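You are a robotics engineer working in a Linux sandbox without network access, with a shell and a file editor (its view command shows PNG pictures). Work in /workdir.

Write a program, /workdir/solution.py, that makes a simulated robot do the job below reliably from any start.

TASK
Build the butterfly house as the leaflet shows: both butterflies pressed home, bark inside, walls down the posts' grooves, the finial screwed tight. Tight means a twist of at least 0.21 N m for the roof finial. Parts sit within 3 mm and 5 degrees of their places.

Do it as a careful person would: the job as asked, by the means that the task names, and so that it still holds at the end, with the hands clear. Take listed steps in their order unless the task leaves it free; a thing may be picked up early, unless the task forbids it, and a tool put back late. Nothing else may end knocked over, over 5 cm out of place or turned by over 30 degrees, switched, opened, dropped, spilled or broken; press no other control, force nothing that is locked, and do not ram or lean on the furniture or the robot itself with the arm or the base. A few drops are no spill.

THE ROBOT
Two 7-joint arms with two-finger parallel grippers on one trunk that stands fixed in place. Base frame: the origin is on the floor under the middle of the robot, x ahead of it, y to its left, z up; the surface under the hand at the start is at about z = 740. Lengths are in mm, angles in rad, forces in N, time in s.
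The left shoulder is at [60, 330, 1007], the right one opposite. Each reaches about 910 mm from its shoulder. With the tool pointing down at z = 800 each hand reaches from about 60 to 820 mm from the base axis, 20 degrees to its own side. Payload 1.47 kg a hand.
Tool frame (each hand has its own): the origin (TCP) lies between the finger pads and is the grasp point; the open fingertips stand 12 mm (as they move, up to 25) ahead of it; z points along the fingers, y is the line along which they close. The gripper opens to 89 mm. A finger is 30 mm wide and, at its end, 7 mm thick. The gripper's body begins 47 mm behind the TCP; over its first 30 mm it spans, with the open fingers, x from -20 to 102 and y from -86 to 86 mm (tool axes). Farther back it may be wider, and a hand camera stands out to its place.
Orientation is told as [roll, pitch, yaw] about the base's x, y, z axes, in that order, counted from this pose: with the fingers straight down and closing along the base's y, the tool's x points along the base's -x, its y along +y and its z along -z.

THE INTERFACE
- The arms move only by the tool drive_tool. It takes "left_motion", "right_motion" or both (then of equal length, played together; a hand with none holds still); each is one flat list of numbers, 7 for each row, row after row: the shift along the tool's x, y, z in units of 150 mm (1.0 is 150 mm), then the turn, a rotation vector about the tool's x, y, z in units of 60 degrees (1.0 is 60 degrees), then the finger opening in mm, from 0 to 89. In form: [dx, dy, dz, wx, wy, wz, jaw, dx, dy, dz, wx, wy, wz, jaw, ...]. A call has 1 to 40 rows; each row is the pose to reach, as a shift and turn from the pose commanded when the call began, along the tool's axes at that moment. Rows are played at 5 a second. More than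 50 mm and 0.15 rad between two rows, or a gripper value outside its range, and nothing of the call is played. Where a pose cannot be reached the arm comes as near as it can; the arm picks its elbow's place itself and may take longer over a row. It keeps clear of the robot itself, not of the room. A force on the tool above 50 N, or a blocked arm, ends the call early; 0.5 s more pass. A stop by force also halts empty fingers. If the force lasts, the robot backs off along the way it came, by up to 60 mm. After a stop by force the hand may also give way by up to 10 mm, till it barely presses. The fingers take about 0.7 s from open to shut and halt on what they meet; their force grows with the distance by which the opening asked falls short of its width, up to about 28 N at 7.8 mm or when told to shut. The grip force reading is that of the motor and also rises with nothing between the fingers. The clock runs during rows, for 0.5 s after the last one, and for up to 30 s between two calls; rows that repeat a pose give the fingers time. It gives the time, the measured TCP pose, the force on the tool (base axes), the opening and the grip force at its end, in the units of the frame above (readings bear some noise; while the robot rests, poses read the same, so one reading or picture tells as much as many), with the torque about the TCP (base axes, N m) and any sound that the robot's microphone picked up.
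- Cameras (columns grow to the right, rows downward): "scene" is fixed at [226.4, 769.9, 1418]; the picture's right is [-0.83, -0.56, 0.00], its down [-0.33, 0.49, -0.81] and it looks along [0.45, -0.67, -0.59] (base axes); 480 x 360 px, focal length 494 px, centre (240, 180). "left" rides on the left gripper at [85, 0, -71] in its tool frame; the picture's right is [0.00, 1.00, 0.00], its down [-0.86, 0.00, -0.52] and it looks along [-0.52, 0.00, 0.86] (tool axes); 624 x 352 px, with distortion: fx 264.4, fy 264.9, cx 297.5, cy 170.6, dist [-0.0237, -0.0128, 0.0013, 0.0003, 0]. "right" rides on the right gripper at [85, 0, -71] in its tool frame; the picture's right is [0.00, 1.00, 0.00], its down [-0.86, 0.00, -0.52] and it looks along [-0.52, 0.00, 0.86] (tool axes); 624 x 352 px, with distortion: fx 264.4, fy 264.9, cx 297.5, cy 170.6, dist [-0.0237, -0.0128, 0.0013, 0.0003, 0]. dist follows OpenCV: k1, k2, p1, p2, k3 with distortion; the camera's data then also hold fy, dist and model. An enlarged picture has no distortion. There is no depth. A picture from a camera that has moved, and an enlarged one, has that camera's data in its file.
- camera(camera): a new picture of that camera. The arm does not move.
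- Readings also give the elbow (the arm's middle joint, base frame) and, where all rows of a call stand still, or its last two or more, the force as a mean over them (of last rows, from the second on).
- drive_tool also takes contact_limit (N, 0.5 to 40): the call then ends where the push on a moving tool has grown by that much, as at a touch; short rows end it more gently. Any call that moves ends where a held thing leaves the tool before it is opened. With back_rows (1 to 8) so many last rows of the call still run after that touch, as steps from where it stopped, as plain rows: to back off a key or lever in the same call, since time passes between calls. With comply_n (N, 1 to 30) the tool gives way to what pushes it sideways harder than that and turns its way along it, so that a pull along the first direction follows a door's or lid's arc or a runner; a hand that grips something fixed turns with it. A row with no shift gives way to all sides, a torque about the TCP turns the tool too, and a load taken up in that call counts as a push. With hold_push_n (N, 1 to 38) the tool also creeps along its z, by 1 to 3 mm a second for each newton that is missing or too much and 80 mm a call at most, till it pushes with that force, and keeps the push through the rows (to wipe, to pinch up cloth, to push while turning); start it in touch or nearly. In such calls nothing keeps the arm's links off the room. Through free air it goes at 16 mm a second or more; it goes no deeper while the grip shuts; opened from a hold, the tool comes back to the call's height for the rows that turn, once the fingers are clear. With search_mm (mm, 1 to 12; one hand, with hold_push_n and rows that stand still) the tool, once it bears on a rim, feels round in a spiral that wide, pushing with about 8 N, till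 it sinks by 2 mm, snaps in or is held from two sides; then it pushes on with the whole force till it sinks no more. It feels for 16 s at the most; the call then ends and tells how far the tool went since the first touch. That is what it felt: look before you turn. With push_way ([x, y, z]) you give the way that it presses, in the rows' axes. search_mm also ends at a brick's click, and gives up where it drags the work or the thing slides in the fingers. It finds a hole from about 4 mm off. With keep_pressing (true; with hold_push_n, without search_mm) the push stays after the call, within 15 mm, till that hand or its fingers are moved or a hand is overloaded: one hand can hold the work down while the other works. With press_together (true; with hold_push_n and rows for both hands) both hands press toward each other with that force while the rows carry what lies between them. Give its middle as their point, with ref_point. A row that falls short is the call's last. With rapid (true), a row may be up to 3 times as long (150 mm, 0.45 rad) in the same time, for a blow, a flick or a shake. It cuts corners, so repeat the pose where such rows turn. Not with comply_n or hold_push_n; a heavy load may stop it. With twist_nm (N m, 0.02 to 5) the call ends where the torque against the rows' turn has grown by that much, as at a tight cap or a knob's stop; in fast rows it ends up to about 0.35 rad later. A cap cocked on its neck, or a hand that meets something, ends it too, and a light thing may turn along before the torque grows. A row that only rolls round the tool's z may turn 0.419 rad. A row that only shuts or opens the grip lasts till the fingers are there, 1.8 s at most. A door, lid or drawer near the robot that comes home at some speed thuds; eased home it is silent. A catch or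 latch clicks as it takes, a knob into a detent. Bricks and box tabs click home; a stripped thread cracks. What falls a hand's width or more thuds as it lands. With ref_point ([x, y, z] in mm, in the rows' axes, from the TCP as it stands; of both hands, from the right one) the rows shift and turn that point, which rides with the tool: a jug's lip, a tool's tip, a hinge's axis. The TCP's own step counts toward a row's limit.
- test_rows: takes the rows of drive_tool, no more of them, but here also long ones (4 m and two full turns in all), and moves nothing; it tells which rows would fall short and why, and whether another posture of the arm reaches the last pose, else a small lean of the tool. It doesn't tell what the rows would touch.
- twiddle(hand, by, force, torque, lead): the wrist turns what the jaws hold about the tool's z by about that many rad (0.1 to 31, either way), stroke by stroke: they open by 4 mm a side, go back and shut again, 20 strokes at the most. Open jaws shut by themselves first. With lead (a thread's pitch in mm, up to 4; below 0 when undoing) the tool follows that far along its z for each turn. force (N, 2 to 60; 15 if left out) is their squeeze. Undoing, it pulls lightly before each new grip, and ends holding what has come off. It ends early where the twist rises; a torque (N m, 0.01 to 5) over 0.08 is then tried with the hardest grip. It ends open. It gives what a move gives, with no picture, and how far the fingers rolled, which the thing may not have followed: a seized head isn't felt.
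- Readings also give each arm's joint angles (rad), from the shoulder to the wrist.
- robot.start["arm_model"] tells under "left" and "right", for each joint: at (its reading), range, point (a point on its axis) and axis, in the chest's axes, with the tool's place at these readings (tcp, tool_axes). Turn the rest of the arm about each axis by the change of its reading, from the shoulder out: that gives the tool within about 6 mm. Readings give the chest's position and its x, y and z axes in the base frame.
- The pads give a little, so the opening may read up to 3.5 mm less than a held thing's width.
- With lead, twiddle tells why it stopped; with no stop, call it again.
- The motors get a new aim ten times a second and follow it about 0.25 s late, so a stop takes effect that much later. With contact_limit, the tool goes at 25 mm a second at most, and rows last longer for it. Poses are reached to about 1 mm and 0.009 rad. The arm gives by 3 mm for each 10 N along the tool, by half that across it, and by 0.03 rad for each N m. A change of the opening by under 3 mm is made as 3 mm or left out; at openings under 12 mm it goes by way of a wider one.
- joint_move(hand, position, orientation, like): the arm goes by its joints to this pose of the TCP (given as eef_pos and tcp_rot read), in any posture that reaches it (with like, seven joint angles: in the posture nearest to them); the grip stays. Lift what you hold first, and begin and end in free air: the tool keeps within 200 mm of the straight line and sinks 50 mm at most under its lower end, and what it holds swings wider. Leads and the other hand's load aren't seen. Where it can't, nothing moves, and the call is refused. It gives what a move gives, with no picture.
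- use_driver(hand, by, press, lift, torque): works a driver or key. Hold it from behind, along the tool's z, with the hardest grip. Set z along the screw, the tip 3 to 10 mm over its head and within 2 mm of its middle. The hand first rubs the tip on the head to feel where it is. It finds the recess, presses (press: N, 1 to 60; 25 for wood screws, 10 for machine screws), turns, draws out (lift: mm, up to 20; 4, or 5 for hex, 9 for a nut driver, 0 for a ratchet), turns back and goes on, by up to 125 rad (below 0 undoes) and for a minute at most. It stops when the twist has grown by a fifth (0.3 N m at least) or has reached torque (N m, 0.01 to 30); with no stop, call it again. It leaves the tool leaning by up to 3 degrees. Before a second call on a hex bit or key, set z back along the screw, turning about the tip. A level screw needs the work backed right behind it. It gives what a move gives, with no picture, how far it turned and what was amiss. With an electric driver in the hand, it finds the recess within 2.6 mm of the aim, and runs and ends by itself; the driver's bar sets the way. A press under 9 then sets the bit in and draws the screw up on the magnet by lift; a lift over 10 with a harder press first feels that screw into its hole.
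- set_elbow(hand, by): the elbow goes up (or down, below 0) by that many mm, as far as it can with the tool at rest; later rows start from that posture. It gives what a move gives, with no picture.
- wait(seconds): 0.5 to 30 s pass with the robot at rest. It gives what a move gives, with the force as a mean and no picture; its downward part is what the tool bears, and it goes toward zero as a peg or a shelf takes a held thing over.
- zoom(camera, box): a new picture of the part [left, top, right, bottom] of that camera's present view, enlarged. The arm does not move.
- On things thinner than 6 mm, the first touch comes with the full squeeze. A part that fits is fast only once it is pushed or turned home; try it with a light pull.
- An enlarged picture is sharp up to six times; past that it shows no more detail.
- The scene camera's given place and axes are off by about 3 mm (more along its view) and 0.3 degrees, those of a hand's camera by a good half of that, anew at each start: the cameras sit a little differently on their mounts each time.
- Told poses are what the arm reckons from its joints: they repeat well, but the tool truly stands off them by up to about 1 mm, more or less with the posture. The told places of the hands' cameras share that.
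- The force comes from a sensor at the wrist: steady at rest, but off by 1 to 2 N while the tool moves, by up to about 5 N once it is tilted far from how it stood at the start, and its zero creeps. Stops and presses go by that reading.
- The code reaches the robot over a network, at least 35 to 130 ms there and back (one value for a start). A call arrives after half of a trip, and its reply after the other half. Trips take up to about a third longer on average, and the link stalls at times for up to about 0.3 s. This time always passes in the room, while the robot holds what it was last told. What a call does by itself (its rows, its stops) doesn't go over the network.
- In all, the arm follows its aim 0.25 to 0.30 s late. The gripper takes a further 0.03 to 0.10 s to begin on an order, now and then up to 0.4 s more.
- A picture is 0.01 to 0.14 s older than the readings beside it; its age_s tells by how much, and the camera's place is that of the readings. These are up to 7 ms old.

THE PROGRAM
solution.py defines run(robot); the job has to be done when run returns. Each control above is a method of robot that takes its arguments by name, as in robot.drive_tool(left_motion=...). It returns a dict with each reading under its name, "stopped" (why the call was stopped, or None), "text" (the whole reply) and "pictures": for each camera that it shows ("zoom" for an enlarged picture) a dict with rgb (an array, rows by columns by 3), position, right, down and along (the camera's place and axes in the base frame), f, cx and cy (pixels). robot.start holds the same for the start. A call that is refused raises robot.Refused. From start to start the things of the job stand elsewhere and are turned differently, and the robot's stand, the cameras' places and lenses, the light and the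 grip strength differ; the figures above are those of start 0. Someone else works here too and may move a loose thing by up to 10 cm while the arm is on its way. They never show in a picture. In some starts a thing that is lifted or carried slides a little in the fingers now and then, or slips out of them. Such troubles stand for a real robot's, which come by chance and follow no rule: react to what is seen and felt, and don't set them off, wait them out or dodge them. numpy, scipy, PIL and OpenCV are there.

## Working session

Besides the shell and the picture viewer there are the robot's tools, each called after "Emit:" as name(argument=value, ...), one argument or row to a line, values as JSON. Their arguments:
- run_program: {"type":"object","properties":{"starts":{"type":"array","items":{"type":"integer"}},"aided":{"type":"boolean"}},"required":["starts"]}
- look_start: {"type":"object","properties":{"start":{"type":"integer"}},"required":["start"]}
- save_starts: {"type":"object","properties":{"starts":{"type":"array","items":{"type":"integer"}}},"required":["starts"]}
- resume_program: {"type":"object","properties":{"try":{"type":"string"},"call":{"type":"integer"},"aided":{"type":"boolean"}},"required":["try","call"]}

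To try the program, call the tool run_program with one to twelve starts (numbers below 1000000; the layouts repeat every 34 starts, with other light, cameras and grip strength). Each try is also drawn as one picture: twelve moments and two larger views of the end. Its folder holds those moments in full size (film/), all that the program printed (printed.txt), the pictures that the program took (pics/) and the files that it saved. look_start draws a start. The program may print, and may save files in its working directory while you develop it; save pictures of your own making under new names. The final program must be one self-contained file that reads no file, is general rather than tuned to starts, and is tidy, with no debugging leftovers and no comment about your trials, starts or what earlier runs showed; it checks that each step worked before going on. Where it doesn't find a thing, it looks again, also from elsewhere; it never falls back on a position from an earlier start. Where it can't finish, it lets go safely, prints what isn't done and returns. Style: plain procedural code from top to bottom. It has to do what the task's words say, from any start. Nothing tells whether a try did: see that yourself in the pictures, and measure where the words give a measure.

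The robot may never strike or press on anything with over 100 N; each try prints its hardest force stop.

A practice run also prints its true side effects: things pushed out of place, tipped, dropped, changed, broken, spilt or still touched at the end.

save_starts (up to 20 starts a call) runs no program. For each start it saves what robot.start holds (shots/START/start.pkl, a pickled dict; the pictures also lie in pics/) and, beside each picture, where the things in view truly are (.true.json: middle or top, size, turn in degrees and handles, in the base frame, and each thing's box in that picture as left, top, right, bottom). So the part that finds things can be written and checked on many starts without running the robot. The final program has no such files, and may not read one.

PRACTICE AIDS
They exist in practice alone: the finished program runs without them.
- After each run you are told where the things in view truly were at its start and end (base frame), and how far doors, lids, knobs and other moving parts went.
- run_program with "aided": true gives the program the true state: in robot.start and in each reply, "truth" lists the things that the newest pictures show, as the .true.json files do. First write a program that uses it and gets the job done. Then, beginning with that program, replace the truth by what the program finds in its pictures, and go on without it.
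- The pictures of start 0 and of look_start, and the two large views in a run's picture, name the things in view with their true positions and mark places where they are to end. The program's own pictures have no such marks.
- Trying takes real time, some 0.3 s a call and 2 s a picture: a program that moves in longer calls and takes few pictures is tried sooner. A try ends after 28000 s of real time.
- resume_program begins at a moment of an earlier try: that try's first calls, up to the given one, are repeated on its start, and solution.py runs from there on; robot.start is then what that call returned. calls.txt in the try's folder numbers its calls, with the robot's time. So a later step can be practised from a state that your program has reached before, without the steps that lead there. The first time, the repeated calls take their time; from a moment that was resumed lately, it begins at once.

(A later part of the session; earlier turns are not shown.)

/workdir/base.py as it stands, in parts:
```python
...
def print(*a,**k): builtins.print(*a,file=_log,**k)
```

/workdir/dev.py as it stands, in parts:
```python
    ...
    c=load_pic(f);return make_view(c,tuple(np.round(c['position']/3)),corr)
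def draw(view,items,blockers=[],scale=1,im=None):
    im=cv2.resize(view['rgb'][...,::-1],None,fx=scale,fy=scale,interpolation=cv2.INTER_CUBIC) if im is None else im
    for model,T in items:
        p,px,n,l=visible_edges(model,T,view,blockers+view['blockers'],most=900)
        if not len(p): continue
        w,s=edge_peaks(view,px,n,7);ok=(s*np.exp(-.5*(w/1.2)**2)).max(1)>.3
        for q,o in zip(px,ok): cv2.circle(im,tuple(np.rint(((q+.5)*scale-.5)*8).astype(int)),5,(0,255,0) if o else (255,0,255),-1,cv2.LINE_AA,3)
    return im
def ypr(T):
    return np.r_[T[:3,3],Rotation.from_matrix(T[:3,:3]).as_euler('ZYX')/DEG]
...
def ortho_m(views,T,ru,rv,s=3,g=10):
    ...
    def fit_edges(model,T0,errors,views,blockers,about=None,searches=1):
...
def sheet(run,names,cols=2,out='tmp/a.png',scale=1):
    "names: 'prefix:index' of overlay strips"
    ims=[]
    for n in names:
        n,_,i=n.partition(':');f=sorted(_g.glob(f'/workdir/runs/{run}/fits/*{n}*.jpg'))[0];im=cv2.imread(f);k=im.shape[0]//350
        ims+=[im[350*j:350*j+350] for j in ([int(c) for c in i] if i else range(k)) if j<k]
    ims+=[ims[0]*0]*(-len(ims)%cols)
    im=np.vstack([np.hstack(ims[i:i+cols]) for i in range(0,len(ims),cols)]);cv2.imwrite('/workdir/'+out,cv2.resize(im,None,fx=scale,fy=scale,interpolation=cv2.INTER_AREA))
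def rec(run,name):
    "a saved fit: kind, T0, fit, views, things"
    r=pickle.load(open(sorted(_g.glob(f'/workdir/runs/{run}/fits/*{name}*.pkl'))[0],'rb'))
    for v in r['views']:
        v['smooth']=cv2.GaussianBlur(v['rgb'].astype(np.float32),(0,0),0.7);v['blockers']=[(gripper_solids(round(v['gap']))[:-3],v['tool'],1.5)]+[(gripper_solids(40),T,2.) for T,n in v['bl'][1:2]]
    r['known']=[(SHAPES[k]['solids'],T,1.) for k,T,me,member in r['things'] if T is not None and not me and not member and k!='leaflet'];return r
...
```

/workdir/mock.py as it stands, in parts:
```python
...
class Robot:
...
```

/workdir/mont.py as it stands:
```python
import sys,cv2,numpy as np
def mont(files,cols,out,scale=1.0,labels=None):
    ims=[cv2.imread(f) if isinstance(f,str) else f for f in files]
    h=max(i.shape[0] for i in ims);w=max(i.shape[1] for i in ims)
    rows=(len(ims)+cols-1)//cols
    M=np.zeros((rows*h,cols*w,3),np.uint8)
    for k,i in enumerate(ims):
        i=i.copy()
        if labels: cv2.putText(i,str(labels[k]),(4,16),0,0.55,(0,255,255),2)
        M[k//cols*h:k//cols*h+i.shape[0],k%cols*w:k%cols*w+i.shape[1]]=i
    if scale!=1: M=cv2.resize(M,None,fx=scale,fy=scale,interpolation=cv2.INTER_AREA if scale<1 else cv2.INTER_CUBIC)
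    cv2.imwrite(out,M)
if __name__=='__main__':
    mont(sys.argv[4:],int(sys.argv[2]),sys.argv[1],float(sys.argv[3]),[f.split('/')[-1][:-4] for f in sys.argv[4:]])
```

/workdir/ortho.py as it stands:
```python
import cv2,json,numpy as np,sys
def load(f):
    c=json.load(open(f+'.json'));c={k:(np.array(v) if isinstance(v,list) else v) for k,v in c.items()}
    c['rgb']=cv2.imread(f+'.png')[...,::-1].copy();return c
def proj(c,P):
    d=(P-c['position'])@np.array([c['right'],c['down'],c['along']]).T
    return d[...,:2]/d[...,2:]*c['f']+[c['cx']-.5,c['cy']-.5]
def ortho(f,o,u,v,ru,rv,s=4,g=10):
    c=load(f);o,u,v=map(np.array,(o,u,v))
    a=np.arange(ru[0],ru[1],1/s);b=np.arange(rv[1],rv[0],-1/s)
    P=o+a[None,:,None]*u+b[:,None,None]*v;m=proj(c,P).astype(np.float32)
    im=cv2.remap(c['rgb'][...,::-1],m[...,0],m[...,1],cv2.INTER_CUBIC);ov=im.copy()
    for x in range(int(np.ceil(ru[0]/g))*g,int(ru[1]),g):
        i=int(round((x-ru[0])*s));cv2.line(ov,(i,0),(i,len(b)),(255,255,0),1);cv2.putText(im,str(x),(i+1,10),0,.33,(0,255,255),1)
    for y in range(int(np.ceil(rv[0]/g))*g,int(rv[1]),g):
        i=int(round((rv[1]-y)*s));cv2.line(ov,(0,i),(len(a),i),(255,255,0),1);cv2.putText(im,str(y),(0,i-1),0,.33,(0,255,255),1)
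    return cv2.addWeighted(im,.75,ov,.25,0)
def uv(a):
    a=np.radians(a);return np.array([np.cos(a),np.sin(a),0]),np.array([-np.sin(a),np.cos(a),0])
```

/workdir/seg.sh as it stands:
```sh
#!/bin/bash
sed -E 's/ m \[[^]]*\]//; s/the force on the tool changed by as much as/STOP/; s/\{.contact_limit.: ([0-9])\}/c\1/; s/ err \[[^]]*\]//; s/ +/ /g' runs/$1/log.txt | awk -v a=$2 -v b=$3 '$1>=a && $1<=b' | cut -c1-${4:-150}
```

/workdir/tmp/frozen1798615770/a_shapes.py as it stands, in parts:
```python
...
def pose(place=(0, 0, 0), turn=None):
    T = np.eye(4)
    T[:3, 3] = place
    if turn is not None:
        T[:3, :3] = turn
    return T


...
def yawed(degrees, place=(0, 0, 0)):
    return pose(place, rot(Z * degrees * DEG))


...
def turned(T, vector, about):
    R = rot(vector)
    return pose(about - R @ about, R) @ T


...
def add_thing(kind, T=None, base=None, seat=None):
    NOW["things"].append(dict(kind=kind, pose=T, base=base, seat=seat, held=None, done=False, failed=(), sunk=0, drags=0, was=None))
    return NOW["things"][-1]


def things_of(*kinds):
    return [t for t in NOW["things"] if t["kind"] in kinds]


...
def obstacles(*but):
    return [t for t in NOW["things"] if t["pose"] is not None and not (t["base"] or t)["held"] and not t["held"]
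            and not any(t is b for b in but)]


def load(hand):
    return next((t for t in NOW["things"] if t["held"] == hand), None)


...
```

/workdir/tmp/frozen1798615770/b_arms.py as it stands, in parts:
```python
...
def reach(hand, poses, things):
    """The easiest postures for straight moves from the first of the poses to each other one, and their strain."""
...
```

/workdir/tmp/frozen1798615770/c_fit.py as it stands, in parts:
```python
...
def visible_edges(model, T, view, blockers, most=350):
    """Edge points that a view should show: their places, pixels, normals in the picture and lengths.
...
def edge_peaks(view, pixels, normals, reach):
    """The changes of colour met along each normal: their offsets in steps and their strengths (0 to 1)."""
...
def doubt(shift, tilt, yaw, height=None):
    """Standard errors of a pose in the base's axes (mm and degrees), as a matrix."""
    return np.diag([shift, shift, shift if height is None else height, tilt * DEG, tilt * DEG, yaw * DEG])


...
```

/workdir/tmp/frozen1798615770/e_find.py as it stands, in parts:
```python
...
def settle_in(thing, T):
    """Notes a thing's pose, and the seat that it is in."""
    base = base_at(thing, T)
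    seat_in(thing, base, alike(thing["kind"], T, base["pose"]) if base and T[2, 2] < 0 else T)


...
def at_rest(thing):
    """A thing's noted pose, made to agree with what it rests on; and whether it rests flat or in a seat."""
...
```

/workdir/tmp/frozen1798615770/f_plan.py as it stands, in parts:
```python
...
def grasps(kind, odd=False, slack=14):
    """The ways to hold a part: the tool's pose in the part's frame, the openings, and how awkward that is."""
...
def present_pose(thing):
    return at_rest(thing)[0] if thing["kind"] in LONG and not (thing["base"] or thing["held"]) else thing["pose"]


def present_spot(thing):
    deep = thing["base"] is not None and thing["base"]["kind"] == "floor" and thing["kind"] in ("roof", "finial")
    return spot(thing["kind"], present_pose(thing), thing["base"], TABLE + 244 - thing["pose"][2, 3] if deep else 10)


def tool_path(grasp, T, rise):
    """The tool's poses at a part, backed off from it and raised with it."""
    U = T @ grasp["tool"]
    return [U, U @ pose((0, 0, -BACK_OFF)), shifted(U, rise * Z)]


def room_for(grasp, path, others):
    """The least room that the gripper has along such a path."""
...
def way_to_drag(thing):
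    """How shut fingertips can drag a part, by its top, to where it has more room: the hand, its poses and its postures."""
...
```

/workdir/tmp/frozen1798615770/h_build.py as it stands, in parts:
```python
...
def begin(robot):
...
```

View /workdir/tmp/a.png

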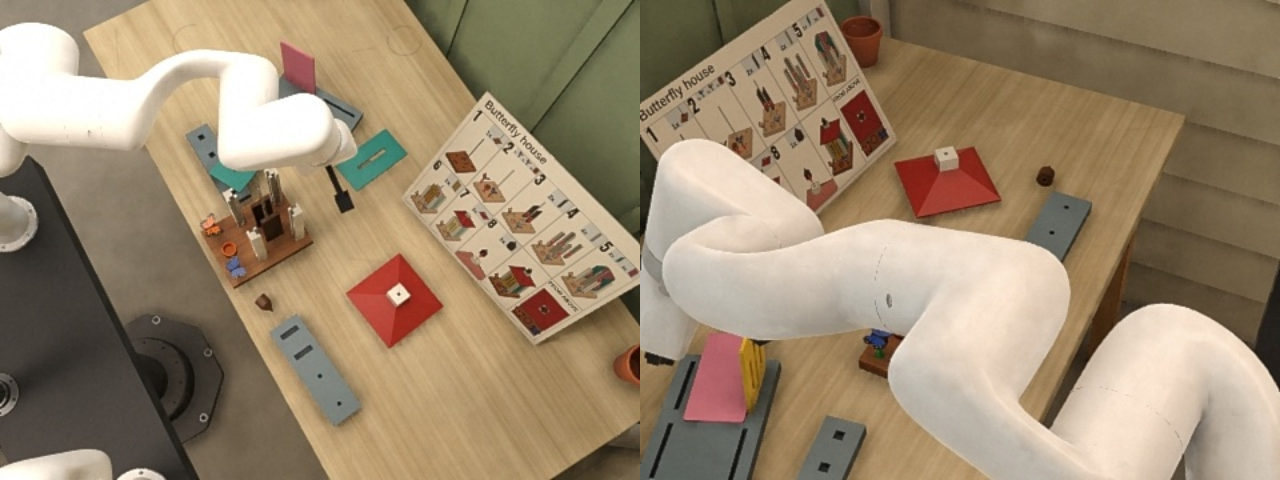

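```bash
cd /workdir; cat >> dev.py <<'EOF'
def state_of(run,name=''):
    "the noted things as they were at the last saved fit (with this prefix)"
    r=pickle.load(open(sorted(_g.glob(f'/workdir/runs/{run}/fits/{name}*.pkl'))[-1],'rb'));NOW['things']=[]
    for k,T,me,member in r['things']: add_thing(k,T)
    for t in NOW['things']:
        if t['kind'] not in ('leaflet','floor',*SEATS) and t['pose'] is not None:
            settle_in(t,t['pose']);t['done']=bool(t['base']) and t['base']['kind']=='floor'
    return things_of('floor')[0]
EOF
cat > t32.py <<'EOF'
import dev,mock,time
from dev import *
for run,kind in (('030_start110','side wall'),('030_start124','back wall')):
    dev.begin(mock.Robot(0));fl=state_of(run)
    th=[t for t in things_of(kind) if not t['done']][0];print(run,ypr(th['pose']).round(),th['base'],at_rest(th)[1])
    print([(t['kind'],ypr(t['pose']).round()[:4].tolist()) for t in NOW['things'] if not t['done']])
    others=obstacles(th);T=present_pose(th)
    for sort in ((False,14),(True,14),(True,7)):
        o=[]
        for g in grasps(kind,*sort):
            for U in present_spot(th)['poses']:
                if (U@g['tool'])[2,2]>0.2: continue
                p=tool_path(g,U,10+RISE);r=room_for(g,p,others);r2=room_for(g,p,[t for t in others if t['kind']!='leaflet'])
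                if r2>-2: o.append((round(r,1),round(r2,1),[h[0] for h in HANDS if reach(h,p,[])],p[0][:3,3].round().tolist(),g['lean']))
        print(sort,len(o),sorted(o,reverse=True)[:10])
    t=time.time();print('drag',way_to_drag(th),time.time()-t)
EOF
OMP_NUM_THREADS=1 python t32.py
```

```text
030_start110 [899.  75. 742. -82.   0.  90.] None True
[('leaflet', [868.0, 0.0, 740.0, 0.0]), ('floor', [549.0, 29.0, 739.0, -89.0]), ('wall rack', [756.0, 224.0, 738.0, -62.0]), ('front wall', [735.0, 156.0, 744.0, -62.0]), ('side wall', [899.0, 75.0, 742.0, -82.0]), ('bark rack', [481.0, -280.0, 740.0, -85.0]), ('post rack', [521.0, 221.0, 738.0, 91.0]), ('roof', [700.0, -240.0, 740.0, 97.0]), ('finial', [454.0, -94.0, 752.0, 17.0])]
(False, 14) 2 [(np.float64(-1.9), np.float64(0.5), [], [850.0, 68.0, 757.0], 90), (np.float64(-35.6), np.float64(0.5), [], [850.0, 68.0, 757.0], 90)]
(True, 14) 26 [(np.float64(0.5), np.float64(0.5), [], [848.0, 68.0, 760.0], 70), (np.float64(0.5), np.float64(0.5), [], [848.0, 68.0, 760.0], 70), (np.float64(0.5), np.float64(0.5), [], [833.0, 66.0, 757.0], 90), (np.float64(0.5), np.float64(0.5), [], [827.0, 65.0, 760.0], 70), (np.float64(0.5), np.float64(0.5), [], [827.0, 65.0, 760.0], 70), (np.float64(0.5), np.float64(0.5), [], [818.0, 64.0, 760.0], 110), (np.float64(0.5), np.float64(0.5), [], [812.0, 63.0, 757.0], 90), (np.float64(0.5), np.float64(0.5), [], [797.0, 61.0, 760.0], 110), (np.float64(-0.9), np.float64(-0.9), [], [791.0, 60.0, 757.0], 90), (np.float64(-0.9), np.float64(-0.9), [], [791.0, 60.0, 757.0], 90)]
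(True, 7) 26 [(np.float64(0.5), np.float64(0.5), [], [848.0, 68.0, 760.0], 70), (np.float64(0.5), np.float64(0.5), [], [848.0, 68.0, 760.0], 70), (np.float64(0.5), np.float64(0.5), [], [833.0, 66.0, 757.0], 90), (np.float64(0.5), np.float64(0.5), [], [827.0, 65.0, 760.0], 70), (np.float64(0.5), np.float64(0.5), [], [827.0, 65.0, 760.0], 70), (np.float64(0.5), np.float64(0.5), [], [818.0, 64.0, 760.0], 110), (np.float64(0.5), np.float64(0.5), [], [812.0, 63.0, 757.0], 90), (np.float64(0.5), np.float64(0.5), [], [797.0, 61.0, 760.0], 110), (np.float64(0.5), np.float64(0.5), [], [791.0, 60.0, 757.0], 90), (np.float64(0.5), np.float64(0.5), [], [791.0, 60.0, 757.0], 90)]
drag None 0.269686222076416
030_start124 [783. 255. 764.  23.  -0.  90.] None False
[('leaflet', [868.0, 0.0, 740.0, 0.0]), ('floor', [532.0, 12.0, 740.0, 90.0]), ('wall rack', [792.0, 252.0, 738.0, -69.0]), ('front wall', [761.0, 186.0, 745.0, -69.0]), ('back wall', [783.0, 255.0, 764.0, 23.0]), ('bark rack', [510.0, -256.0, 739.0, -90.0]), ('post rack', [614.0, 276.0, 739.0, 98.0]), ('roof', [721.0, -326.0, 740.0, 43.0]), ('finial', [568.0, -393.0, 755.0, 9.0])]
(False, 14) 6 [(np.float64(-4.5), np.float64(6.0), [], [835.0, 131.0, 781.0], 70), (np.float64(-4.5), np.float64(6.0), [], [835.0, 131.0, 781.0], 70), (np.float64(-14.8), np.float64(6.0), [], [835.0, 132.0, 773.0], 60), (np.float64(-14.8), np.float64(6.0), [], [835.0, 132.0, 773.0], 60), (np.float64(-30.9), np.float64(6.0), [], [836.0, 129.0, 771.0], 40), (np.float64(-39.1), np.float64(6.0), [], [836.0, 129.0, 769.0], 30)]
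(True, 14) 20 [(np.float64(-0.3), np.float64(-0.3), [], [828.0, 149.0, 781.0], 70), (np.float64(-0.3), np.float64(-0.3), [], [828.0, 149.0, 781.0], 70), (np.float64(-3.1), np.float64(6.0), [], [834.0, 134.0, 781.0], 110), (np.float64(-3.1), np.float64(6.0), [], [834.0, 134.0, 781.0], 110), (np.float64(-3.3), np.float64(-1.6), [], [834.0, 135.0, 778.0], 90), (np.float64(-3.3), np.float64(-1.6), [], [834.0, 135.0, 778.0], 90), (np.float64(-5.1), np.float64(6.0), [], [836.0, 129.0, 781.0], 70), (np.float64(-5.1), np.float64(6.0), [], [836.0, 129.0, 781.0], 70), (np.float64(-7.4), np.float64(0.9), [], [832.0, 138.0, 770.0], 110), (np.float64(-7.4), np.float64(0.9), [], [832.0, 138.0, 770.0], 110)]
(True, 7) 20 [(np.float64(-0.3), np.float64(-0.3), [], [828.0, 149.0, 781.0], 70), (np.float64(-0.3), np.float64(-0.3), [], [828.0, 149.0, 781.0], 70), (np.float64(-2.9), np.float64(6.0), [], [834.0, 134.0, 781.0], 110), (np.float64(-2.9), np.float64(6.0), [], [834.0, 134.0, 781.0], 110), (np.float64(-2.9), np.float64(-1.6), [], [834.0, 135.0, 778.0], 90), (np.float64(-2.9), np.float64(-1.6), [], [834.0, 135.0, 778.0], 90), (np.float64(-5.0), np.float64(6.0), [], [836.0, 129.0, 781.0], 70), (np.float64(-5.0), np.float64(6.0), [], [836.0, 129.0, 781.0], 70), (np.float64(-7.3), np.float64(0.9), [], [832.0, 138.0, 770.0], 110), (np.float64(-7.3), np.float64(0.9), [], [832.0, 138.0, 770.0], 110)]
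drag None 0.1287841796875
```

```bash
cd /workdir; cat > t33.py <<'EOF'
import dev,mock,time,glob,sys
from dev import *
def tw(kind,T):
    P=[T@yawed(y) for y in ((0,90,180,270) if kind=='post' else (0,))]
    F=turned(np.eye(4),Y*np.pi,86*Z if kind=='post' else SHAPES[kind]['middle'])
    return P+[U@F for U in P]
def support(kind,T,view,known):
    points,pixels,normals,length=visible_edges(SHAPES[kind],T,view,known+view['blockers'],3000)
    if len(points)<5: return 0
    where,strength=edge_peaks(view,pixels,normals,4)
    return ((strength*np.exp(-0.5*(where/1.5)**2)).max(1)-0.5)@length
for run in sys.argv[1:]:
  for f in sorted(glob.glob(f'runs/{run}/fits/*refit*.pkl')):
    n=f.split('/')[-1][:-4]
    if not n.endswith(('post','sidewall','frontwall')): continue
    r=rec(run,n);k=r['kind'];t=time.time();S=[]
    for v in r['views']:
        U=fit_edges(SHAPES[k],r['fit']['pose'],doubt(1.5,1,1),[v],r['known'])['pose']
        S.append([support(k,V,v,r['known']) for V in tw(k,U)])
    S=np.array(S);s=S.sum(0);d=s-s[0]
    print(run[-3:],n,'up%.1f'%r['fit']['pose'][2,2],'m%.2f'%r['fit']['match'],'len%d'%r['fit']['length'],'best',d[1:].argmax()+1,'margin %d'%d[1:].max(),(S[:,d[1:].argmax()+1]-S[:,0]).round().astype(int),flush=True)
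EOF
export OMP_NUM_THREADS=1; (python t33.py 030_start116 030_start110 030_start35 > tmp/ca.txt &  python t33.py 030_start121 030_start36 030_start124 > tmp/cb.txt; wait); cat tmp/ca.txt tmp/cb.txt | wc -l; cat tmp/ca.txt tmp/cb.txt | awk '$9>-15' | cut -c1-120 | head -120
```

```text
265
116 0849_refit_post up0.0 m0.91 len1260 best 3 margin 25 [ 8 18]
116 0869_refit_held_post up0.0 m0.95 len421 best 3 margin -1 [-1]
116 0890_refit_held_post up1.0 m0.88 len2057 best 3 margin 120 [  2  -7 126]
116 0896_refit_held_post up1.0 m0.91 len2096 best 3 margin 147 [  2  -3 149]
116 0911_refit_post up1.0 m0.89 len1223 best 3 margin 67 [ 2 66]
116 0931_refit_held_post up0.2 m0.96 len486 best 3 margin -1 [-2]
116 0948_refit_held_post up1.0 m0.82 len1412 best 3 margin 58 [-4 -2 64]
116 0954_refit_held_post up1.0 m0.86 len1536 best 3 margin 90 [ 8 -1 83]
116 0965_refit_post up1.0 m0.93 len1051 best 3 margin 3 [2 1]
116 0979_refit_post up1.0 m0.77 len2171 best 3 margin 223 [ 86 137]
116 1031_refit_sidewall up1.0 m0.82 len2928 best 1 margin -14 [-7 -8]
116 1108_refit_held_sidewall up1.0 m0.80 len3888 best 1 margin 13 [16 -1 -1]
116 1188_refit_sidewall up-0.0 m0.86 len3580 best 1 margin -4 [ 2  3 -9]
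116 1242_refit_sidewall up0.0 m0.89 len1707 best 1 margin 11 [-2 13]
116 1256_refit_held_sidewall up0.0 m0.91 len1877 best 1 margin 11 [-4 16]
116 1271_refit_held_sidewall up0.6 m0.80 len2855 best 1 margin 1 [-8 10]
116 1295_refit_held_sidewall up1.0 m0.81 len3194 best 1 margin 25 [8 9 8]
116 1363_refit_held_sidewall up1.0 m0.86 len2387 best 1 margin 3 [-5  9]
116 1383_refit_held_sidewall up1.0 m0.78 len3164 best 1 margin 17 [7 8 3]
116 1389_refit_held_sidewall up1.0 m0.77 len3476 best 1 margin 28 [19  2  7]
116 1451_refit_held_sidewall up1.0 m0.85 len2452 best 1 margin 11 [5 7]
116 1480_refit_held_sidewall up0.7 m0.87 len2069 best 1 margin 0 [-1  1]
116 1493_refit_held_sidewall up0.6 m0.82 len2611 best 1 margin 28 [17 12]
116 1510_refit_held_sidewall up1.0 m0.80 len3952 best 1 margin 13 [6 0 8]
116 1516_refit_held_sidewall up1.0 m0.78 len4207 best 1 margin 14 [12 -5  8]
116 1584_refit_held_sidewall up1.0 m0.82 len2770 best 1 margin 0 [ 4 -3]
116 1602_refit_held_sidewall up1.0 m0.81 len3959 best 1 margin 13 [4 8 2]
116 1608_refit_held_sidewall up1.0 m0.79 len4202 best 1 margin 21 [ 6  5 10]
116 1693_refit_held_sidewall up0.7 m0.76 len2690 best 1 margin -14 [ 16 -31]
116 1707_refit_held_sidewall up0.6 m0.87 len2493 best 1 margin 2 [-6  8]
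116 1725_refit_held_sidewall up1.0 m0.84 len2965 best 1 margin 28 [ 8 10 11]
116 1731_refit_held_sidewall up1.0 m0.82 len3294 best 1 margin 18 [16 -4  6]
116 1797_refit_held_sidewall up1.0 m0.86 len2241 best 1 margin 17 [ 6 11]
116 1827_refit_held_sidewall up1.0 m0.88 len2850 best 1 margin 29 [ 2 12 15]
116 1833_refit_held_sidewall up1.0 m0.84 len3195 best 1 margin 10 [0 7 3]
116 1891_refit_held_sidewall up1.0 m0.88 len2255 best 1 margin 9 [7 2]
116 1906_refit_held_sidewall up1.0 m0.87 len2238 best 1 margin -8 [-6 -3]
116 1984_refit_held_sidewall up0.1 m0.89 len2279 best 1 margin -14 [ -1 -13]
116 1997_refit_held_sidewall up0.7 m0.85 len2904 best 1 margin -2 [ 0 -2]
116 2018_refit_held_sidewall up1.0 m0.83 len2896 best 1 margin 8 [11  0 -2]
116 2024_refit_held_sidewall up1.0 m0.82 len3232 best 1 margin 29 [18  2  9]
116 2082_refit_held_sidewall up1.0 m0.83 len2317 best 1 margin 6 [4 2]
116 2099_refit_held_sidewall up1.0 m0.84 len2910 best 1 margin -1 [ -1 -11  10]
116 2105_refit_held_sidewall up1.0 m0.81 len3240 best 1 margin 30 [20  6  5]
116 2159_refit_held_sidewall up1.0 m0.85 len2296 best 1 margin 4 [5 0]
116 2182_refit_held_sidewall up1.0 m0.86 len2799 best 1 margin 18 [5 8 5]
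116 2190_refit_held_sidewall up1.0 m0.80 len3235 best 1 margin 48 [ 7 29 12]
116 2225_refit_held_sidewall up1.0 m0.86 len2660 best 1 margin 0 [-1 -2  2]
116 2231_refit_held_sidewall up1.0 m0.83 len3036 best 1 margin 12 [-1  9  5]
116 2287_refit_held_sidewall up1.0 m0.85 len2202 best 1 margin -1 [-4  3]
116 2313_refit_held_sidewall up1.0 m0.84 len2690 best 1 margin 29 [15  2 12]
116 2319_refit_held_sidewall up1.0 m0.82 len3026 best 1 margin 12 [4 7 2]
116 2377_refit_held_sidewall up1.0 m0.84 len2217 best 1 margin 2 [ 4 -1]
116 2402_refit_held_sidewall up1.0 m0.87 len2592 best 1 margin 9 [11 -8  6]
116 2410_refit_held_sidewall up1.0 m0.82 len3041 best 1 margin 6 [ 0 -8 15]
116 2448_refit_held_sidewall up1.0 m0.82 len3876 best 1 margin 20 [ 6  3 12]
116 2454_refit_held_sidewall up1.0 m0.80 len4148 best 1 margin 4 [ 0 -6 11]
116 2536_refit_held_sidewall up1.0 m0.83 len3855 best 1 margin 1 [ 6 -6  1]
116 2542_refit_held_sidewall up1.0 m0.81 len4137 best 1 margin 4 [ 4  2 -1]
116 2612_refit_held_sidewall up1.0 m0.82 len2679 best 1 margin 1 [2 0]
116 2637_refit_held_sidewall up1.0 m0.84 len3728 best 1 margin -2 [-5 -5  7]
110 1369_refit_held_post up1.0 m0.59 len1620 best 1 margin -9 [-9 -1  1]
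110 1995_refit_post up-0.0 m0.71 len3489 best 7 margin 23 [25  0 -2]
110 2203_refit_sidewall up1.0 m0.90 len2382 best 1 margin -13 [ -2 -11]
110 2268_refit_sidewall up-0.2 m0.86 len2764 best 1 margin -5 [ 1  0 -7]
110 2277_refit_held_sidewall up-0.2 m0.90 len1959 best 1 margin -3 [-6  3]
110 2298_refit_held_sidewall up1.0 m0.76 len3186 best 1 margin -2 [ 12 -24   9]
t35 0822_refit_sidewall up1.0 m0.81 len2983 best 1 margin -6 [ 1 -7]
t35 0849_refit_held_sidewall up1.0 m0.80 len2864 best 1 margin 28 [11  9  9]
t35 0855_refit_held_sidewall up1.0 m0.79 len3195 best 1 margin 24 [11 -1 14]
t35 0900_refit_held_sidewall up1.0 m0.72 len3302 best 1 margin 24 [ 1 15  8]
t35 0906_refit_held_sidewall up1.0 m0.72 len3411 best 1 margin 14 [-6 14  6]
t35 0994_refit_held_frontwall up1.0 m0.74 len5044 best 1 margin 46 [-47  39  55]
t35 1000_refit_held_frontwall up1.0 m0.74 len5441 best 1 margin -1 [-61   3  57]
121 0886_refit_sidewall up1.0 m0.80 len3162 best 1 margin -7 [  3 -11]
121 1593_refit_sidewall up0.0 m0.94 len2868 best 1 margin -6 [-2 -4 -1]
121 1643_refit_sidewall up-0.0 m0.91 len2667 best 1 margin -1 [  1   7 -10]
121 1692_refit_sidewall up-0.0 m0.83 len2500 best 1 margin 18 [-4  3 20]
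121 1702_refit_held_sidewall up-0.0 m0.87 len1815 best 1 margin -12 [-6 -6]
121 1704_refit_held_sidewall up-0.0 m0.87 len1806 best 1 margin -7 [-3 -5]
121 1755_refit_sidewall up0.0 m0.88 len2846 best 1 margin 1 [ 2  0 -1]
121 1784_refit_held_sidewall up1.0 m0.76 len3060 best 1 margin 2 [  7 -18  14]
121 1934_refit_held_frontwall up1.0 m0.71 len4104 best 1 margin 46 [-8 19 37]
121 1940_refit_held_frontwall up1.0 m0.75 len4482 best 1 margin 73 [-2 41 35]
t36 0538_refit_held_post up1.0 m0.51 len2656 best 3 margin 82 [-7 -2 91]
t36 0544_refit_held_post up1.0 m0.86 len2548 best 3 margin 85 [-43  -3 131]
t36 0883_refit_sidewall up1.0 m0.81 len2522 best 1 margin 0 [ 2 -2]
t36 0908_refit_held_sidewall up1.0 m0.77 len2846 best 1 margin 14 [ 1 18 -4]
t36 0914_refit_held_sidewall up1.0 m0.74 len3206 best 1 margin 24 [ 8 16  0]
t36 0970_refit_held_sidewall up1.0 m0.82 len2835 best 1 margin -2 [-11  -3  12]
t36 1197_refit_held_frontwall up0.5 m0.84 len2895 best 1 margin 6 [ 38 -31]
t36 1230_refit_held_frontwall up1.0 m0.81 len3872 best 1 margin 50 [-49  48  52]
t36 1236_refit_held_frontwall up1.0 m0.80 len4376 best 1 margin 82 [-12  42  52]
124 0822_refit_post up0.0 m0.94 len2052 best 3 margin -3 [-3  0]
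124 0847_refit_held_post up1.0 m0.62 len2482 best 7 margin -3 [  9 -40  28]
124 0864_refit_post up1.0 m0.89 len2023 best 3 margin 1 [-1  2]
124 0948_refit_held_sidewall up1.0 m0.79 len3067 best 1 margin 20 [6 6 7]
124 0954_refit_held_sidewall up1.0 m0.77 len3376 best 1 margin 35 [26 10 -1]
124 0978_refit_sidewall up1.0 m0.87 len2427 best 1 margin -7 [-10   2]
```

```bash
cd /workdir; cat > t34.py <<'EOF'
import dev
from dev import *
ims=[]
for run,n,i in (('030_start35','0849_refit_held_sidewall',2),('030_start35','0822_refit_sidewall',0),('030_start121','1593_refit_sidewall',1),('030_start35','0994_refit_held_frontwall',0),('030_start121','1940_refit_held_frontwall',0),('030_start36','1197_refit_held_frontwall',0)):
    r=rec(run,n);v=r['views'][i];U=fit_edges(SHAPES[r['kind']],r['fit']['pose'],doubt(1.5,1,1),[v],r['known'])['pose']
    side=np.sign(at(inv(U),v['eye'])[1])
    T=U@pose((0,3*side,0),np.array([[1,0,0],[0,0,-1],[0,1,0.]]))
    ims.append(ortho_m([v],T,(-48,48),(-10,160),3,10))
cv2.imwrite('tmp/a.png',np.hstack(ims))
EOF
OMP_NUM_THREADS=1 python t34.py
```

```text
(no output)
```

View /workdir/tmp/a.png

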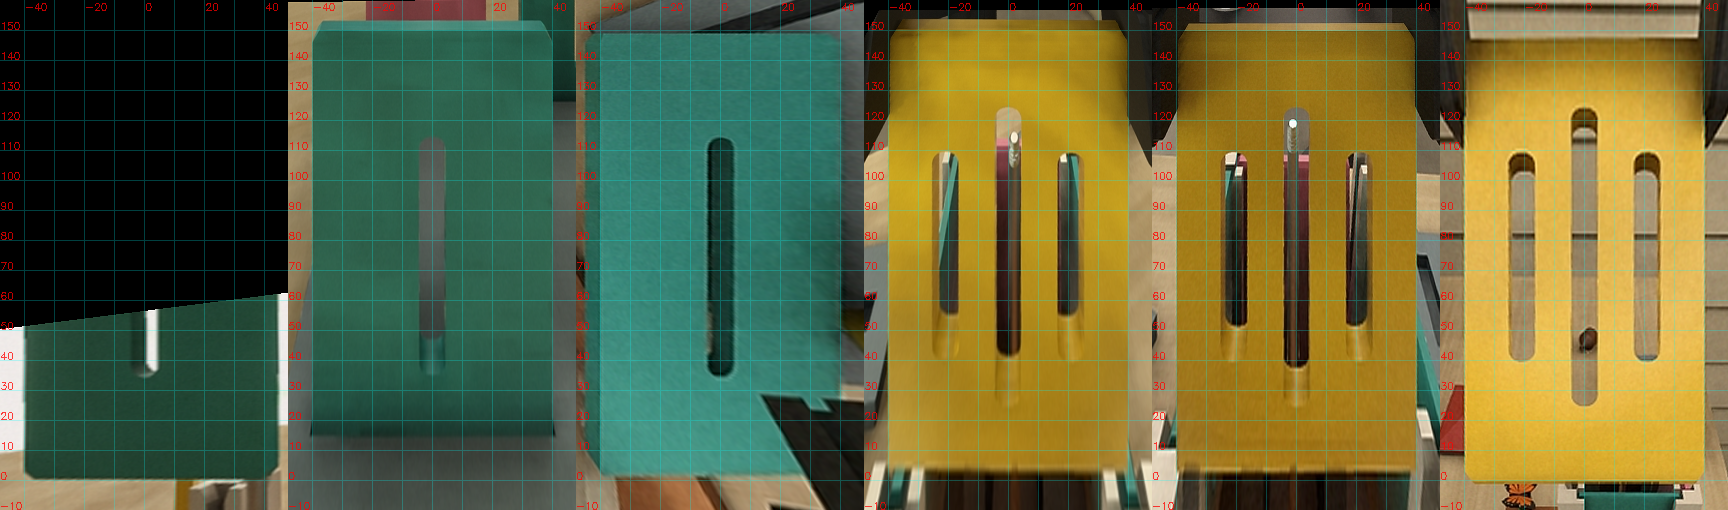

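```bash
cd /workdir; cat tmp/ca.txt tmp/cb.txt | grep post | awk '{m=$9; b=(m>20)?"a>20":(m>-15)?"b~0":(m>-40)?"c<-15":"d<-40"; split($2,p,"_"); k=(p[3]=="held")?"held":"free"; c[k" "b]++} END{for(i in c) print i,c[i]}' | sort; grep -E "^(124|t36)" tmp/cb.txt | grep post | awk '$2>"0500" && $2<"0900"' | cut -c1-100; OMP_NUM_THREADS=1 python -c "
from dev import *
sheet('030_start124',['0864_refit_post','0847_refit_held_post'],3,'tmp/a.png',.8)
sheet('030_start116',['0911_refit_post','0965_refit_post'],2,'tmp/b.png',.8)"
```

```text
free a>20 4
free b~0 3
free c<-15 1
free d<-40 66
held a>20 6
held b~0 4
held c<-15 5
held d<-40 58
t36 0518_refit_post up1.0 m0.86 len2144 best 3 margin -251 [-110 -141]
t36 0538_refit_held_post up1.0 m0.51 len2656 best 3 margin 82 [-7 -2 91]
t36 0544_refit_held_post up1.0 m0.86 len2548 best 3 margin 85 [-43  -3 131]
t36 0559_refit_post up1.0 m0.85 len2134 best 3 margin -235 [-101 -134]
t36 0569_refit_post up1.0 m0.90 len2193 best 3 margin -247 [-110 -138]
t36 0620_refit_post up1.0 m0.89 len2159 best 3 margin -225 [ -95 -130]
t36 0639_refit_held_post up1.0 m0.84 len2110 best 3 margin -189 [ -59    1 -131]
t36 0645_refit_held_post up1.0 m0.82 len2290 best 3 margin -213 [ -55   -2 -157]
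t36 0660_refit_post up1.0 m0.93 len2217 best 3 margin -229 [ -96 -134]
t36 0675_refit_post up1.0 m0.88 len2204 best 1 margin -232 [ -92 -140]
t36 0692_refit_held_post up1.0 m0.89 len2069 best 1 margin -112 [-45   1 -68]
t36 0700_refit_held_post up1.0 m0.87 len2632 best 1 margin -215 [ -56    0 -159]
t36 0713_refit_post up1.0 m0.94 len2213 best 1 margin -231 [ -94 -138]
t36 0727_refit_post up0.0 m0.96 len2554 best 7 margin -72 [ -5 -71   4]
t36 0779_refit_post up-0.0 m0.88 len2099 best 3 margin -168 [ -62 -106]
t36 0787_refit_held_post up-0.0 m0.85 len957 best 3 margin -114 [-114]
t36 0797_refit_held_post up1.0 m0.89 len2483 best 3 margin -265 [-151   -1 -113]
t36 0803_refit_held_post up1.0 m0.88 len2681 best 3 margin -291 [-157    0 -135]
t36 0818_refit_post up1.0 m0.87 len2200 best 3 margin -216 [ -78 -138]
t36 0828_refit_post up1.0 m0.87 len2145 best 1 margin -235 [-104 -131]
t36 0843_refit_held_post up1.0 m0.85 len1875 best 1 margin -66 [-51   0 -15]
t36 0849_refit_held_post up1.0 m0.83 len2118 best 1 margin -68 [-46   0 -23]
t36 0864_refit_post up1.0 m0.88 len2178 best 1 margin -222 [ -90 -132]
124 0610_refit_post up1.0 m0.92 len2123 best 3 margin -260 [-114 -146]
124 0628_refit_held_post up1.0 m0.80 len2095 best 3 margin -179 [ -50   -1 -129]
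124 0634_refit_held_post up1.0 m0.81 len2277 best 3 margin -215 [ -62    2 -155]
124 0649_refit_post up1.0 m0.89 len2156 best 3 margin -255 [-109 -146]
124 0657_refit_post up1.0 m0.87 len2114 best 3 margin -253 [-114 -139]
124 0679_refit_held_post up1.0 m0.83 len2330 best 3 margin -156 [ -37   -1 -119]
124 0685_refit_held_post up1.0 m0.83 len2540 best 3 margin -186 [ -51    1 -136]
124 0696_refit_post up1.0 m0.84 len2114 best 3 margin -199 [ -78 -121]
124 0711_refit_post up1.0 m0.92 len2120 best 1 margin -258 [-113 -146]
124 0776_refit_post up1.0 m0.88 len2105 best 1 margin -255 [-105 -150]
124 0791_refit_held_post up1.0 m0.81 len2094 best 1 margin -98 [-52   2 -48]
124 0797_refit_held_post up1.0 m0.62 len2215 best 1 margin -32 [-11  -2 -19]
124 0810_refit_post up1.0 m0.86 len2114 best 1 margin -249 [-108 -141]
124 0822_refit_post up0.0 m0.94 len2052 best 3 margin -3 [-3  0]
124 0831_refit_held_post up0.0 m0.88 len1731 best 3 margin -55 [ -2 -53]
124 0847_refit_held_post up1.0 m0.62 len2482 best 7 margin -3 [  9 -40  28]
124 0853_refit_held_post up1.0 m0.80 len2247 best 7 margin -121 [-20 -73 -28]
124 0864_refit_post up1.0 m0.89 len2023 best 3 margin 1 [-1  2]
124 0875_refit_post up1.0 m0.91 len2149 best 3 margin -251 [-111 -141]
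124 0896_refit_held_post up1.0 m0.82 len2391 best 3 margin -180 [ -60   -1 -120]
```

View /workdir/tmp/a.png

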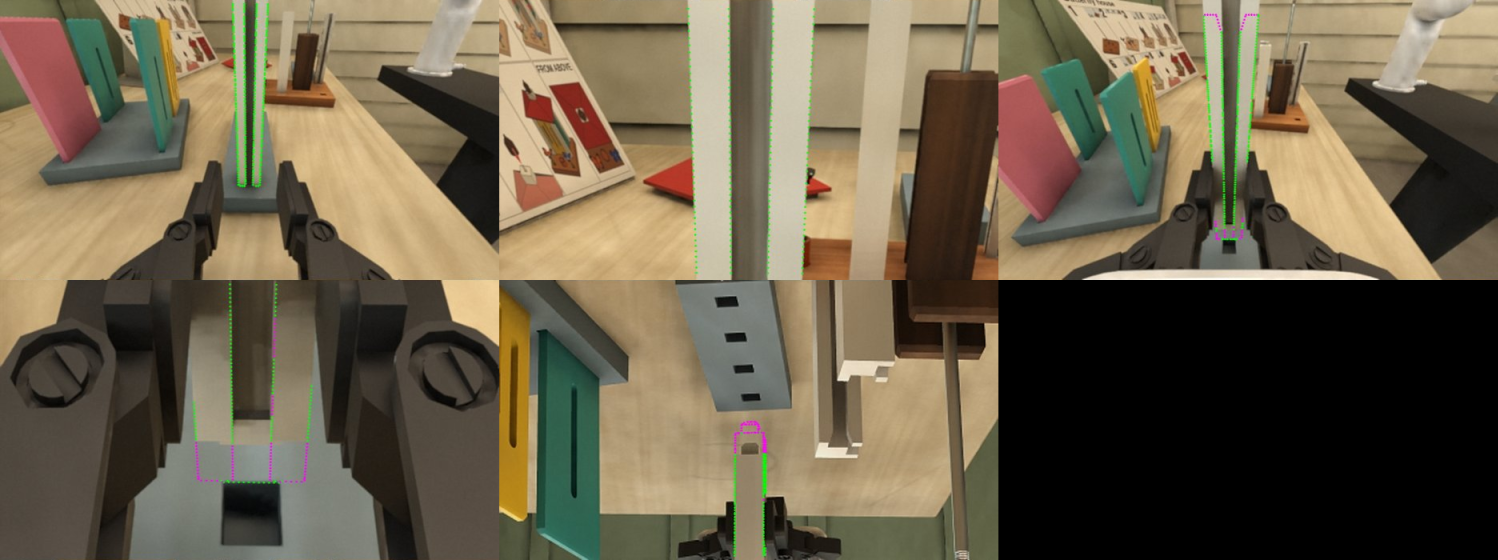

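```bash
cd /workdir; grep -E "NOTE|TROUBLE|MOVE|LEFT|SEAT|TRUE" runs/030_start121/log.txt | awk '$1>1040 && $1<1960' | grep -v rehearse | sed -E 's/ +/ /g'| cut -c1-200; ./seg.sh 030_start121 1660 1712 170 | grep -v "is_gone" | head -40
```

```text
1050.2 NOTE DROP 2 side wall from [ 635. 276. 1033.] truth [([570, 99, 835], 'tilt', 0, 'yaw', -180.0), ([663, 265, 790], 'tilt', 90, 'yaw', -37.0)]
1050.2 TROUBLE the arm stopped on its way
1050.2 NOTE lost side wall
1050.2 TROUBLE the side wall slipped out of the fingers
1056.8 NOTE found side wall [619. 205. 790. 143. 44. 90.] None vs truth 1.2 mm 179.8 deg
1056.8 MOVE back wall left 0 80 [725. 435. 747. -85. -0. 1.]
1090.5 NOTE DROP 3 back wall from [ 583. 239. 1076.] truth [([572, 356, 780], 'tilt', 90, 'yaw', 97.0)]
1090.5 TROUBLE the arm stopped on its way
1090.5 NOTE lost back wall
1090.5 TROUBLE the back wall slipped out of the fingers
1096.3 NOTE found back wall [ 581. 282. 780. -125. -90. 40.] None vs truth 1.9 mm 119.0 deg
1096.3 MOVE back wall left 50 6.0 [ 581. 282. 780. -125. -90. 40.]
1126.6 NOTE hangs True 111.9 mm 89.1 deg
1126.6 NOTE not taken
1212.8 LEFT False [-3. -1.2 13.2] wall rack drop 0
1214.0 TROUBLE the back wall would not go in
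1215.0 NOTE hangs True 114.2 mm 90.0 deg
1302.1 LEFT False [ 1.1 2.9 12.9] wall rack drop 0
1303.3 TROUBLE the back wall would not go in
1304.3 NOTE hangs True 114.6 mm 90.2 deg
1389.8 LEFT False [-2.4 -1.1 12.6] wall rack drop 0
1391.0 TROUBLE the back wall would not go in
1392.0 NOTE hangs True 114.7 mm 90.4 deg
1475.3 LEFT False [-0.6 -2.3 12.8] wall rack drop 0
1476.5 TROUBLE the back wall would not go in
1477.5 NOTE hangs True 114.9 mm 90.5 deg
1482.2 NOTE put down back wall
1482.2 NOTE hangs True 114.8 mm 90.4 deg
1487.9 NOTE lost back wall
1497.6 NOTE found back wall [ 717. 526. 800. -178. -90. -89.] None vs truth 1.9 mm 159.1 deg
1497.6 MOVE back wall left 50 6.0 [ 717. 526. 800. -178. -90. -89.]
1530.8 NOTE hangs True 0.8 mm 0.5 deg
1560.9 LEFT True [ 0. -0.1 2.4] wall rack drop 0
1564.3 SEAT [ -52.4 -49.8 6.7 -180. 0.1 -0.1]
1564.3 MOVE back wall left 0 80 [626. 426. 746. 94. 0. -0.]
1615.7 LEFT True [-0.4 -0.5 33.8] floor drop 33
1619.1 SEAT [ -0. 45.8 16. 179.9 -0. 0.7]
1619.1 NOTE drag side wall left [32. 32. 0.]
1654.9 NOTE lost side wall
1663.9 NOTE found side wall [732. 307. 788. -56. -38. 90.] None vs truth 1.3 mm 38.3 deg
1663.9 NOTE drag side wall left [39. 22. 0.]
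1699.2 NOTE lost side wall
1708.5 NOTE found side wall [609. 228. 788. 119. 37. 90.] None vs truth 1.6 mm 179.5 deg
1708.5 NOTE drag side wall left [39. 22. 0.]
1743.1 NOTE lost side wall
1751.9 NOTE found side wall [745. 300. 789. -61. -39. 90.] None vs truth 0.9 mm 39.4 deg
1751.9 NOTE drag side wall left [39. 22. 0.]
1785.4 NOTE lost side wall
1793.2 NOTE found side wall [755. 291. 766. -65. 4. 89.] None vs truth 4.3 mm 4.3 deg
1793.2 MOVE side wall left 90 80 [755. 291. 766. -65. 4. 89.]
1830.7 NOTE hangs True 1.7 mm 0.3 deg
1830.7 NOTE put down side wall
1830.7 NOTE hangs True 1.7 mm 0.4 deg
1839.1 NOTE lost side wall
1848.7 NOTE found side wall [613. 225. 767. 117. 1. 91.] None vs truth 2.8 mm 179.3 deg
1848.7 MOVE side wall left 90 80 [613. 225. 767. 117. 1. 91.]
1883.5 NOTE hangs True 11.3 mm 5.1 deg
1923.4 LEFT True [-0.3 -0. 46.1] floor drop 46
1926.8 TRUE [('post', [-6.5, 0.3, 0.5], 5), ('post', [-5.2, 0.5, 0.5], 5), ('side wall', [-6.8, 0.3, 0.5], 5), ('side wall', [0.4, -0.6, 0.5], 180)]
1926.8 SEAT [46.3 -0.5 20. 89.9 -0. -0.6]
1926.8 MOVE front wall left 0 80 [633. 321. 746. -86. -0. -0.]
1937.0 NOTE not taken
1937.0 MOVE front wall left 0 80 [634. 324. 747. -86. -0. 6.]
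1955.7 NOTE DROP 4 front wall from [642. 273. 962.] truth [([539, 256, 763], 'tilt', 90, 'yaw', -82.0)]
1955.7 TRUE drop [('post', [-6.5, 0.3, 0.5], 5), ('post', [-5.2, 0.5, 0.5], 5), ('side wall', [-6.8, 0.3, 0.5], 5), ('side wall', [0.4, -0.6, 0.5], 180)]
1955.7 TROUBLE the arm stopped on its way
1955.7 NOTE lost front wall
1955.7 TROUBLE the front wall slipped out of the fingers
1660.2 #1501 joint l at [ 574.7 229.8 1149.7] gap 88.7 f [0.7, -0.3, 0.0] 
1660.2 travelled, posture off 0.05
1662.9 #1502 joint r at [ 575. -230.2 1150.2] gap 88.7 f [-0.6, -0.1, -1.7] 
1662.9 travelled, posture off 0.01
1663.9 #1503 wait {'seconds': 0.5} r at [ 575. -230.3 1150.5] gap 88.7 f [-0.6, -0.3, -1.5] 
1663.9 NOTE found side wall [732. 307. 788. -56. -38. 90.] None vs truth 1.3 mm 38.3 deg
1663.9 NOTE drag side wall left [39. 22. 0.]
1675.9 #1533 joint r at [ 421. -489.7 1130.3] gap 88.7 f [-0.4, -1.6, -1.7] 
1675.9 travelled, posture off 0.07
1677.7 #1534 drive l at [ 575.3 229.9 1150. ] gap 0.0 f [0.4, -0.4, 0.1] 
1679.0 #1535 joint l at [ 575.8 228.8 1234.6] gap 0.0 f [0.6, -0.6, 0.1] 
1680.4 #1536 joint l at [667.8 250.7 979.7] gap 0.0 f [0.8, -0.3, -0.3] 
1684.7 #1537 drive {'contact_limit': 10} l at [670.7 265.3 884.6] gap 0.0 f [0.6, 0.0, -0.1] 
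1684.7 travelled, posture off 0.04
1685.8 #1538 wait {'seconds': 0.5} l at [670.6 265.1 884.8] gap 0.0 f [0.6, 0.0, -0.3] 
1685.8 FIT refit side wall m0.91 len2670 moved 0.4 mm 0.3 deg [731.9 307.2 788.2 -56.2 -38.6 90.5] vs truth [0.2 0.3 0.7]
1687.0 #1543 drive l at [670.6 265.1 884.8] gap 0.0 f [0.7, -0.1, -0.3] 
1688.0 #1544 wait {'seconds': 0.5} l at [670.6 265.1 884.8] gap 0.0 f [0.6, -0.2, -0.3] 
1690.7 #1545 drive c4 l at [670.6 265.4 833.3] gap 0.0 f [0.8, 0.2, -0.4] 
1692.7 #1546 drive c2 l at [670.8 265.4 825.8] gap 0.0 f [0.2, 0.1, -0.3] STOP 
1697.2 #1547 drive {'hold_push_n': 4} l at [710.5 287.6 810.9] gap 0.0 f [1.1, -0.1, 2.7] 
1699.2 #1548 drive l at [709.7 287.8 883.1] gap 0.0 f [0.6, 0.4, -0.4] 
1699.2 NOTE lost side wall
1700.5 #1549 drive l at [710.3 287.5 883.1] gap 88.7 f [0.6, 0.2, -0.1] 
1701.5 #1550 drive l at [717.2 286.1 924.2] gap 88.7 f [0.6, 0.4, -0.6] 
1702.9 #1551 joint l at [ 710.7 287.2 1035.6] gap 88.7 f [0.6, 0.1, -0.2] 
1702.9 travelled, posture off 0.02
1704.9 #1552 joint l at [ 574.9 229.8 1149.6] gap 88.7 f [0.8, -0.2, 0.0] 
1704.9 travelled, posture off 0.04
1707.4 #1553 joint r at [ 574.9 -230.9 1149.9] gap 88.7 f [-0.7, 0.0, -1.5] 
1707.4 travelled, posture off 0.01
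1708.5 #1554 wait {'seconds': 0.5} r at [ 574.9 -230.8 1149.7] gap 88.7 f [-0.8, -0.1, -1.5] 
1708.5 NOTE found side wall [609. 228. 788. 119. 37. 90.] None vs truth 1.6 mm 179.5 deg
1708.5 NOTE drag side wall left [39. 22. 0.]
```

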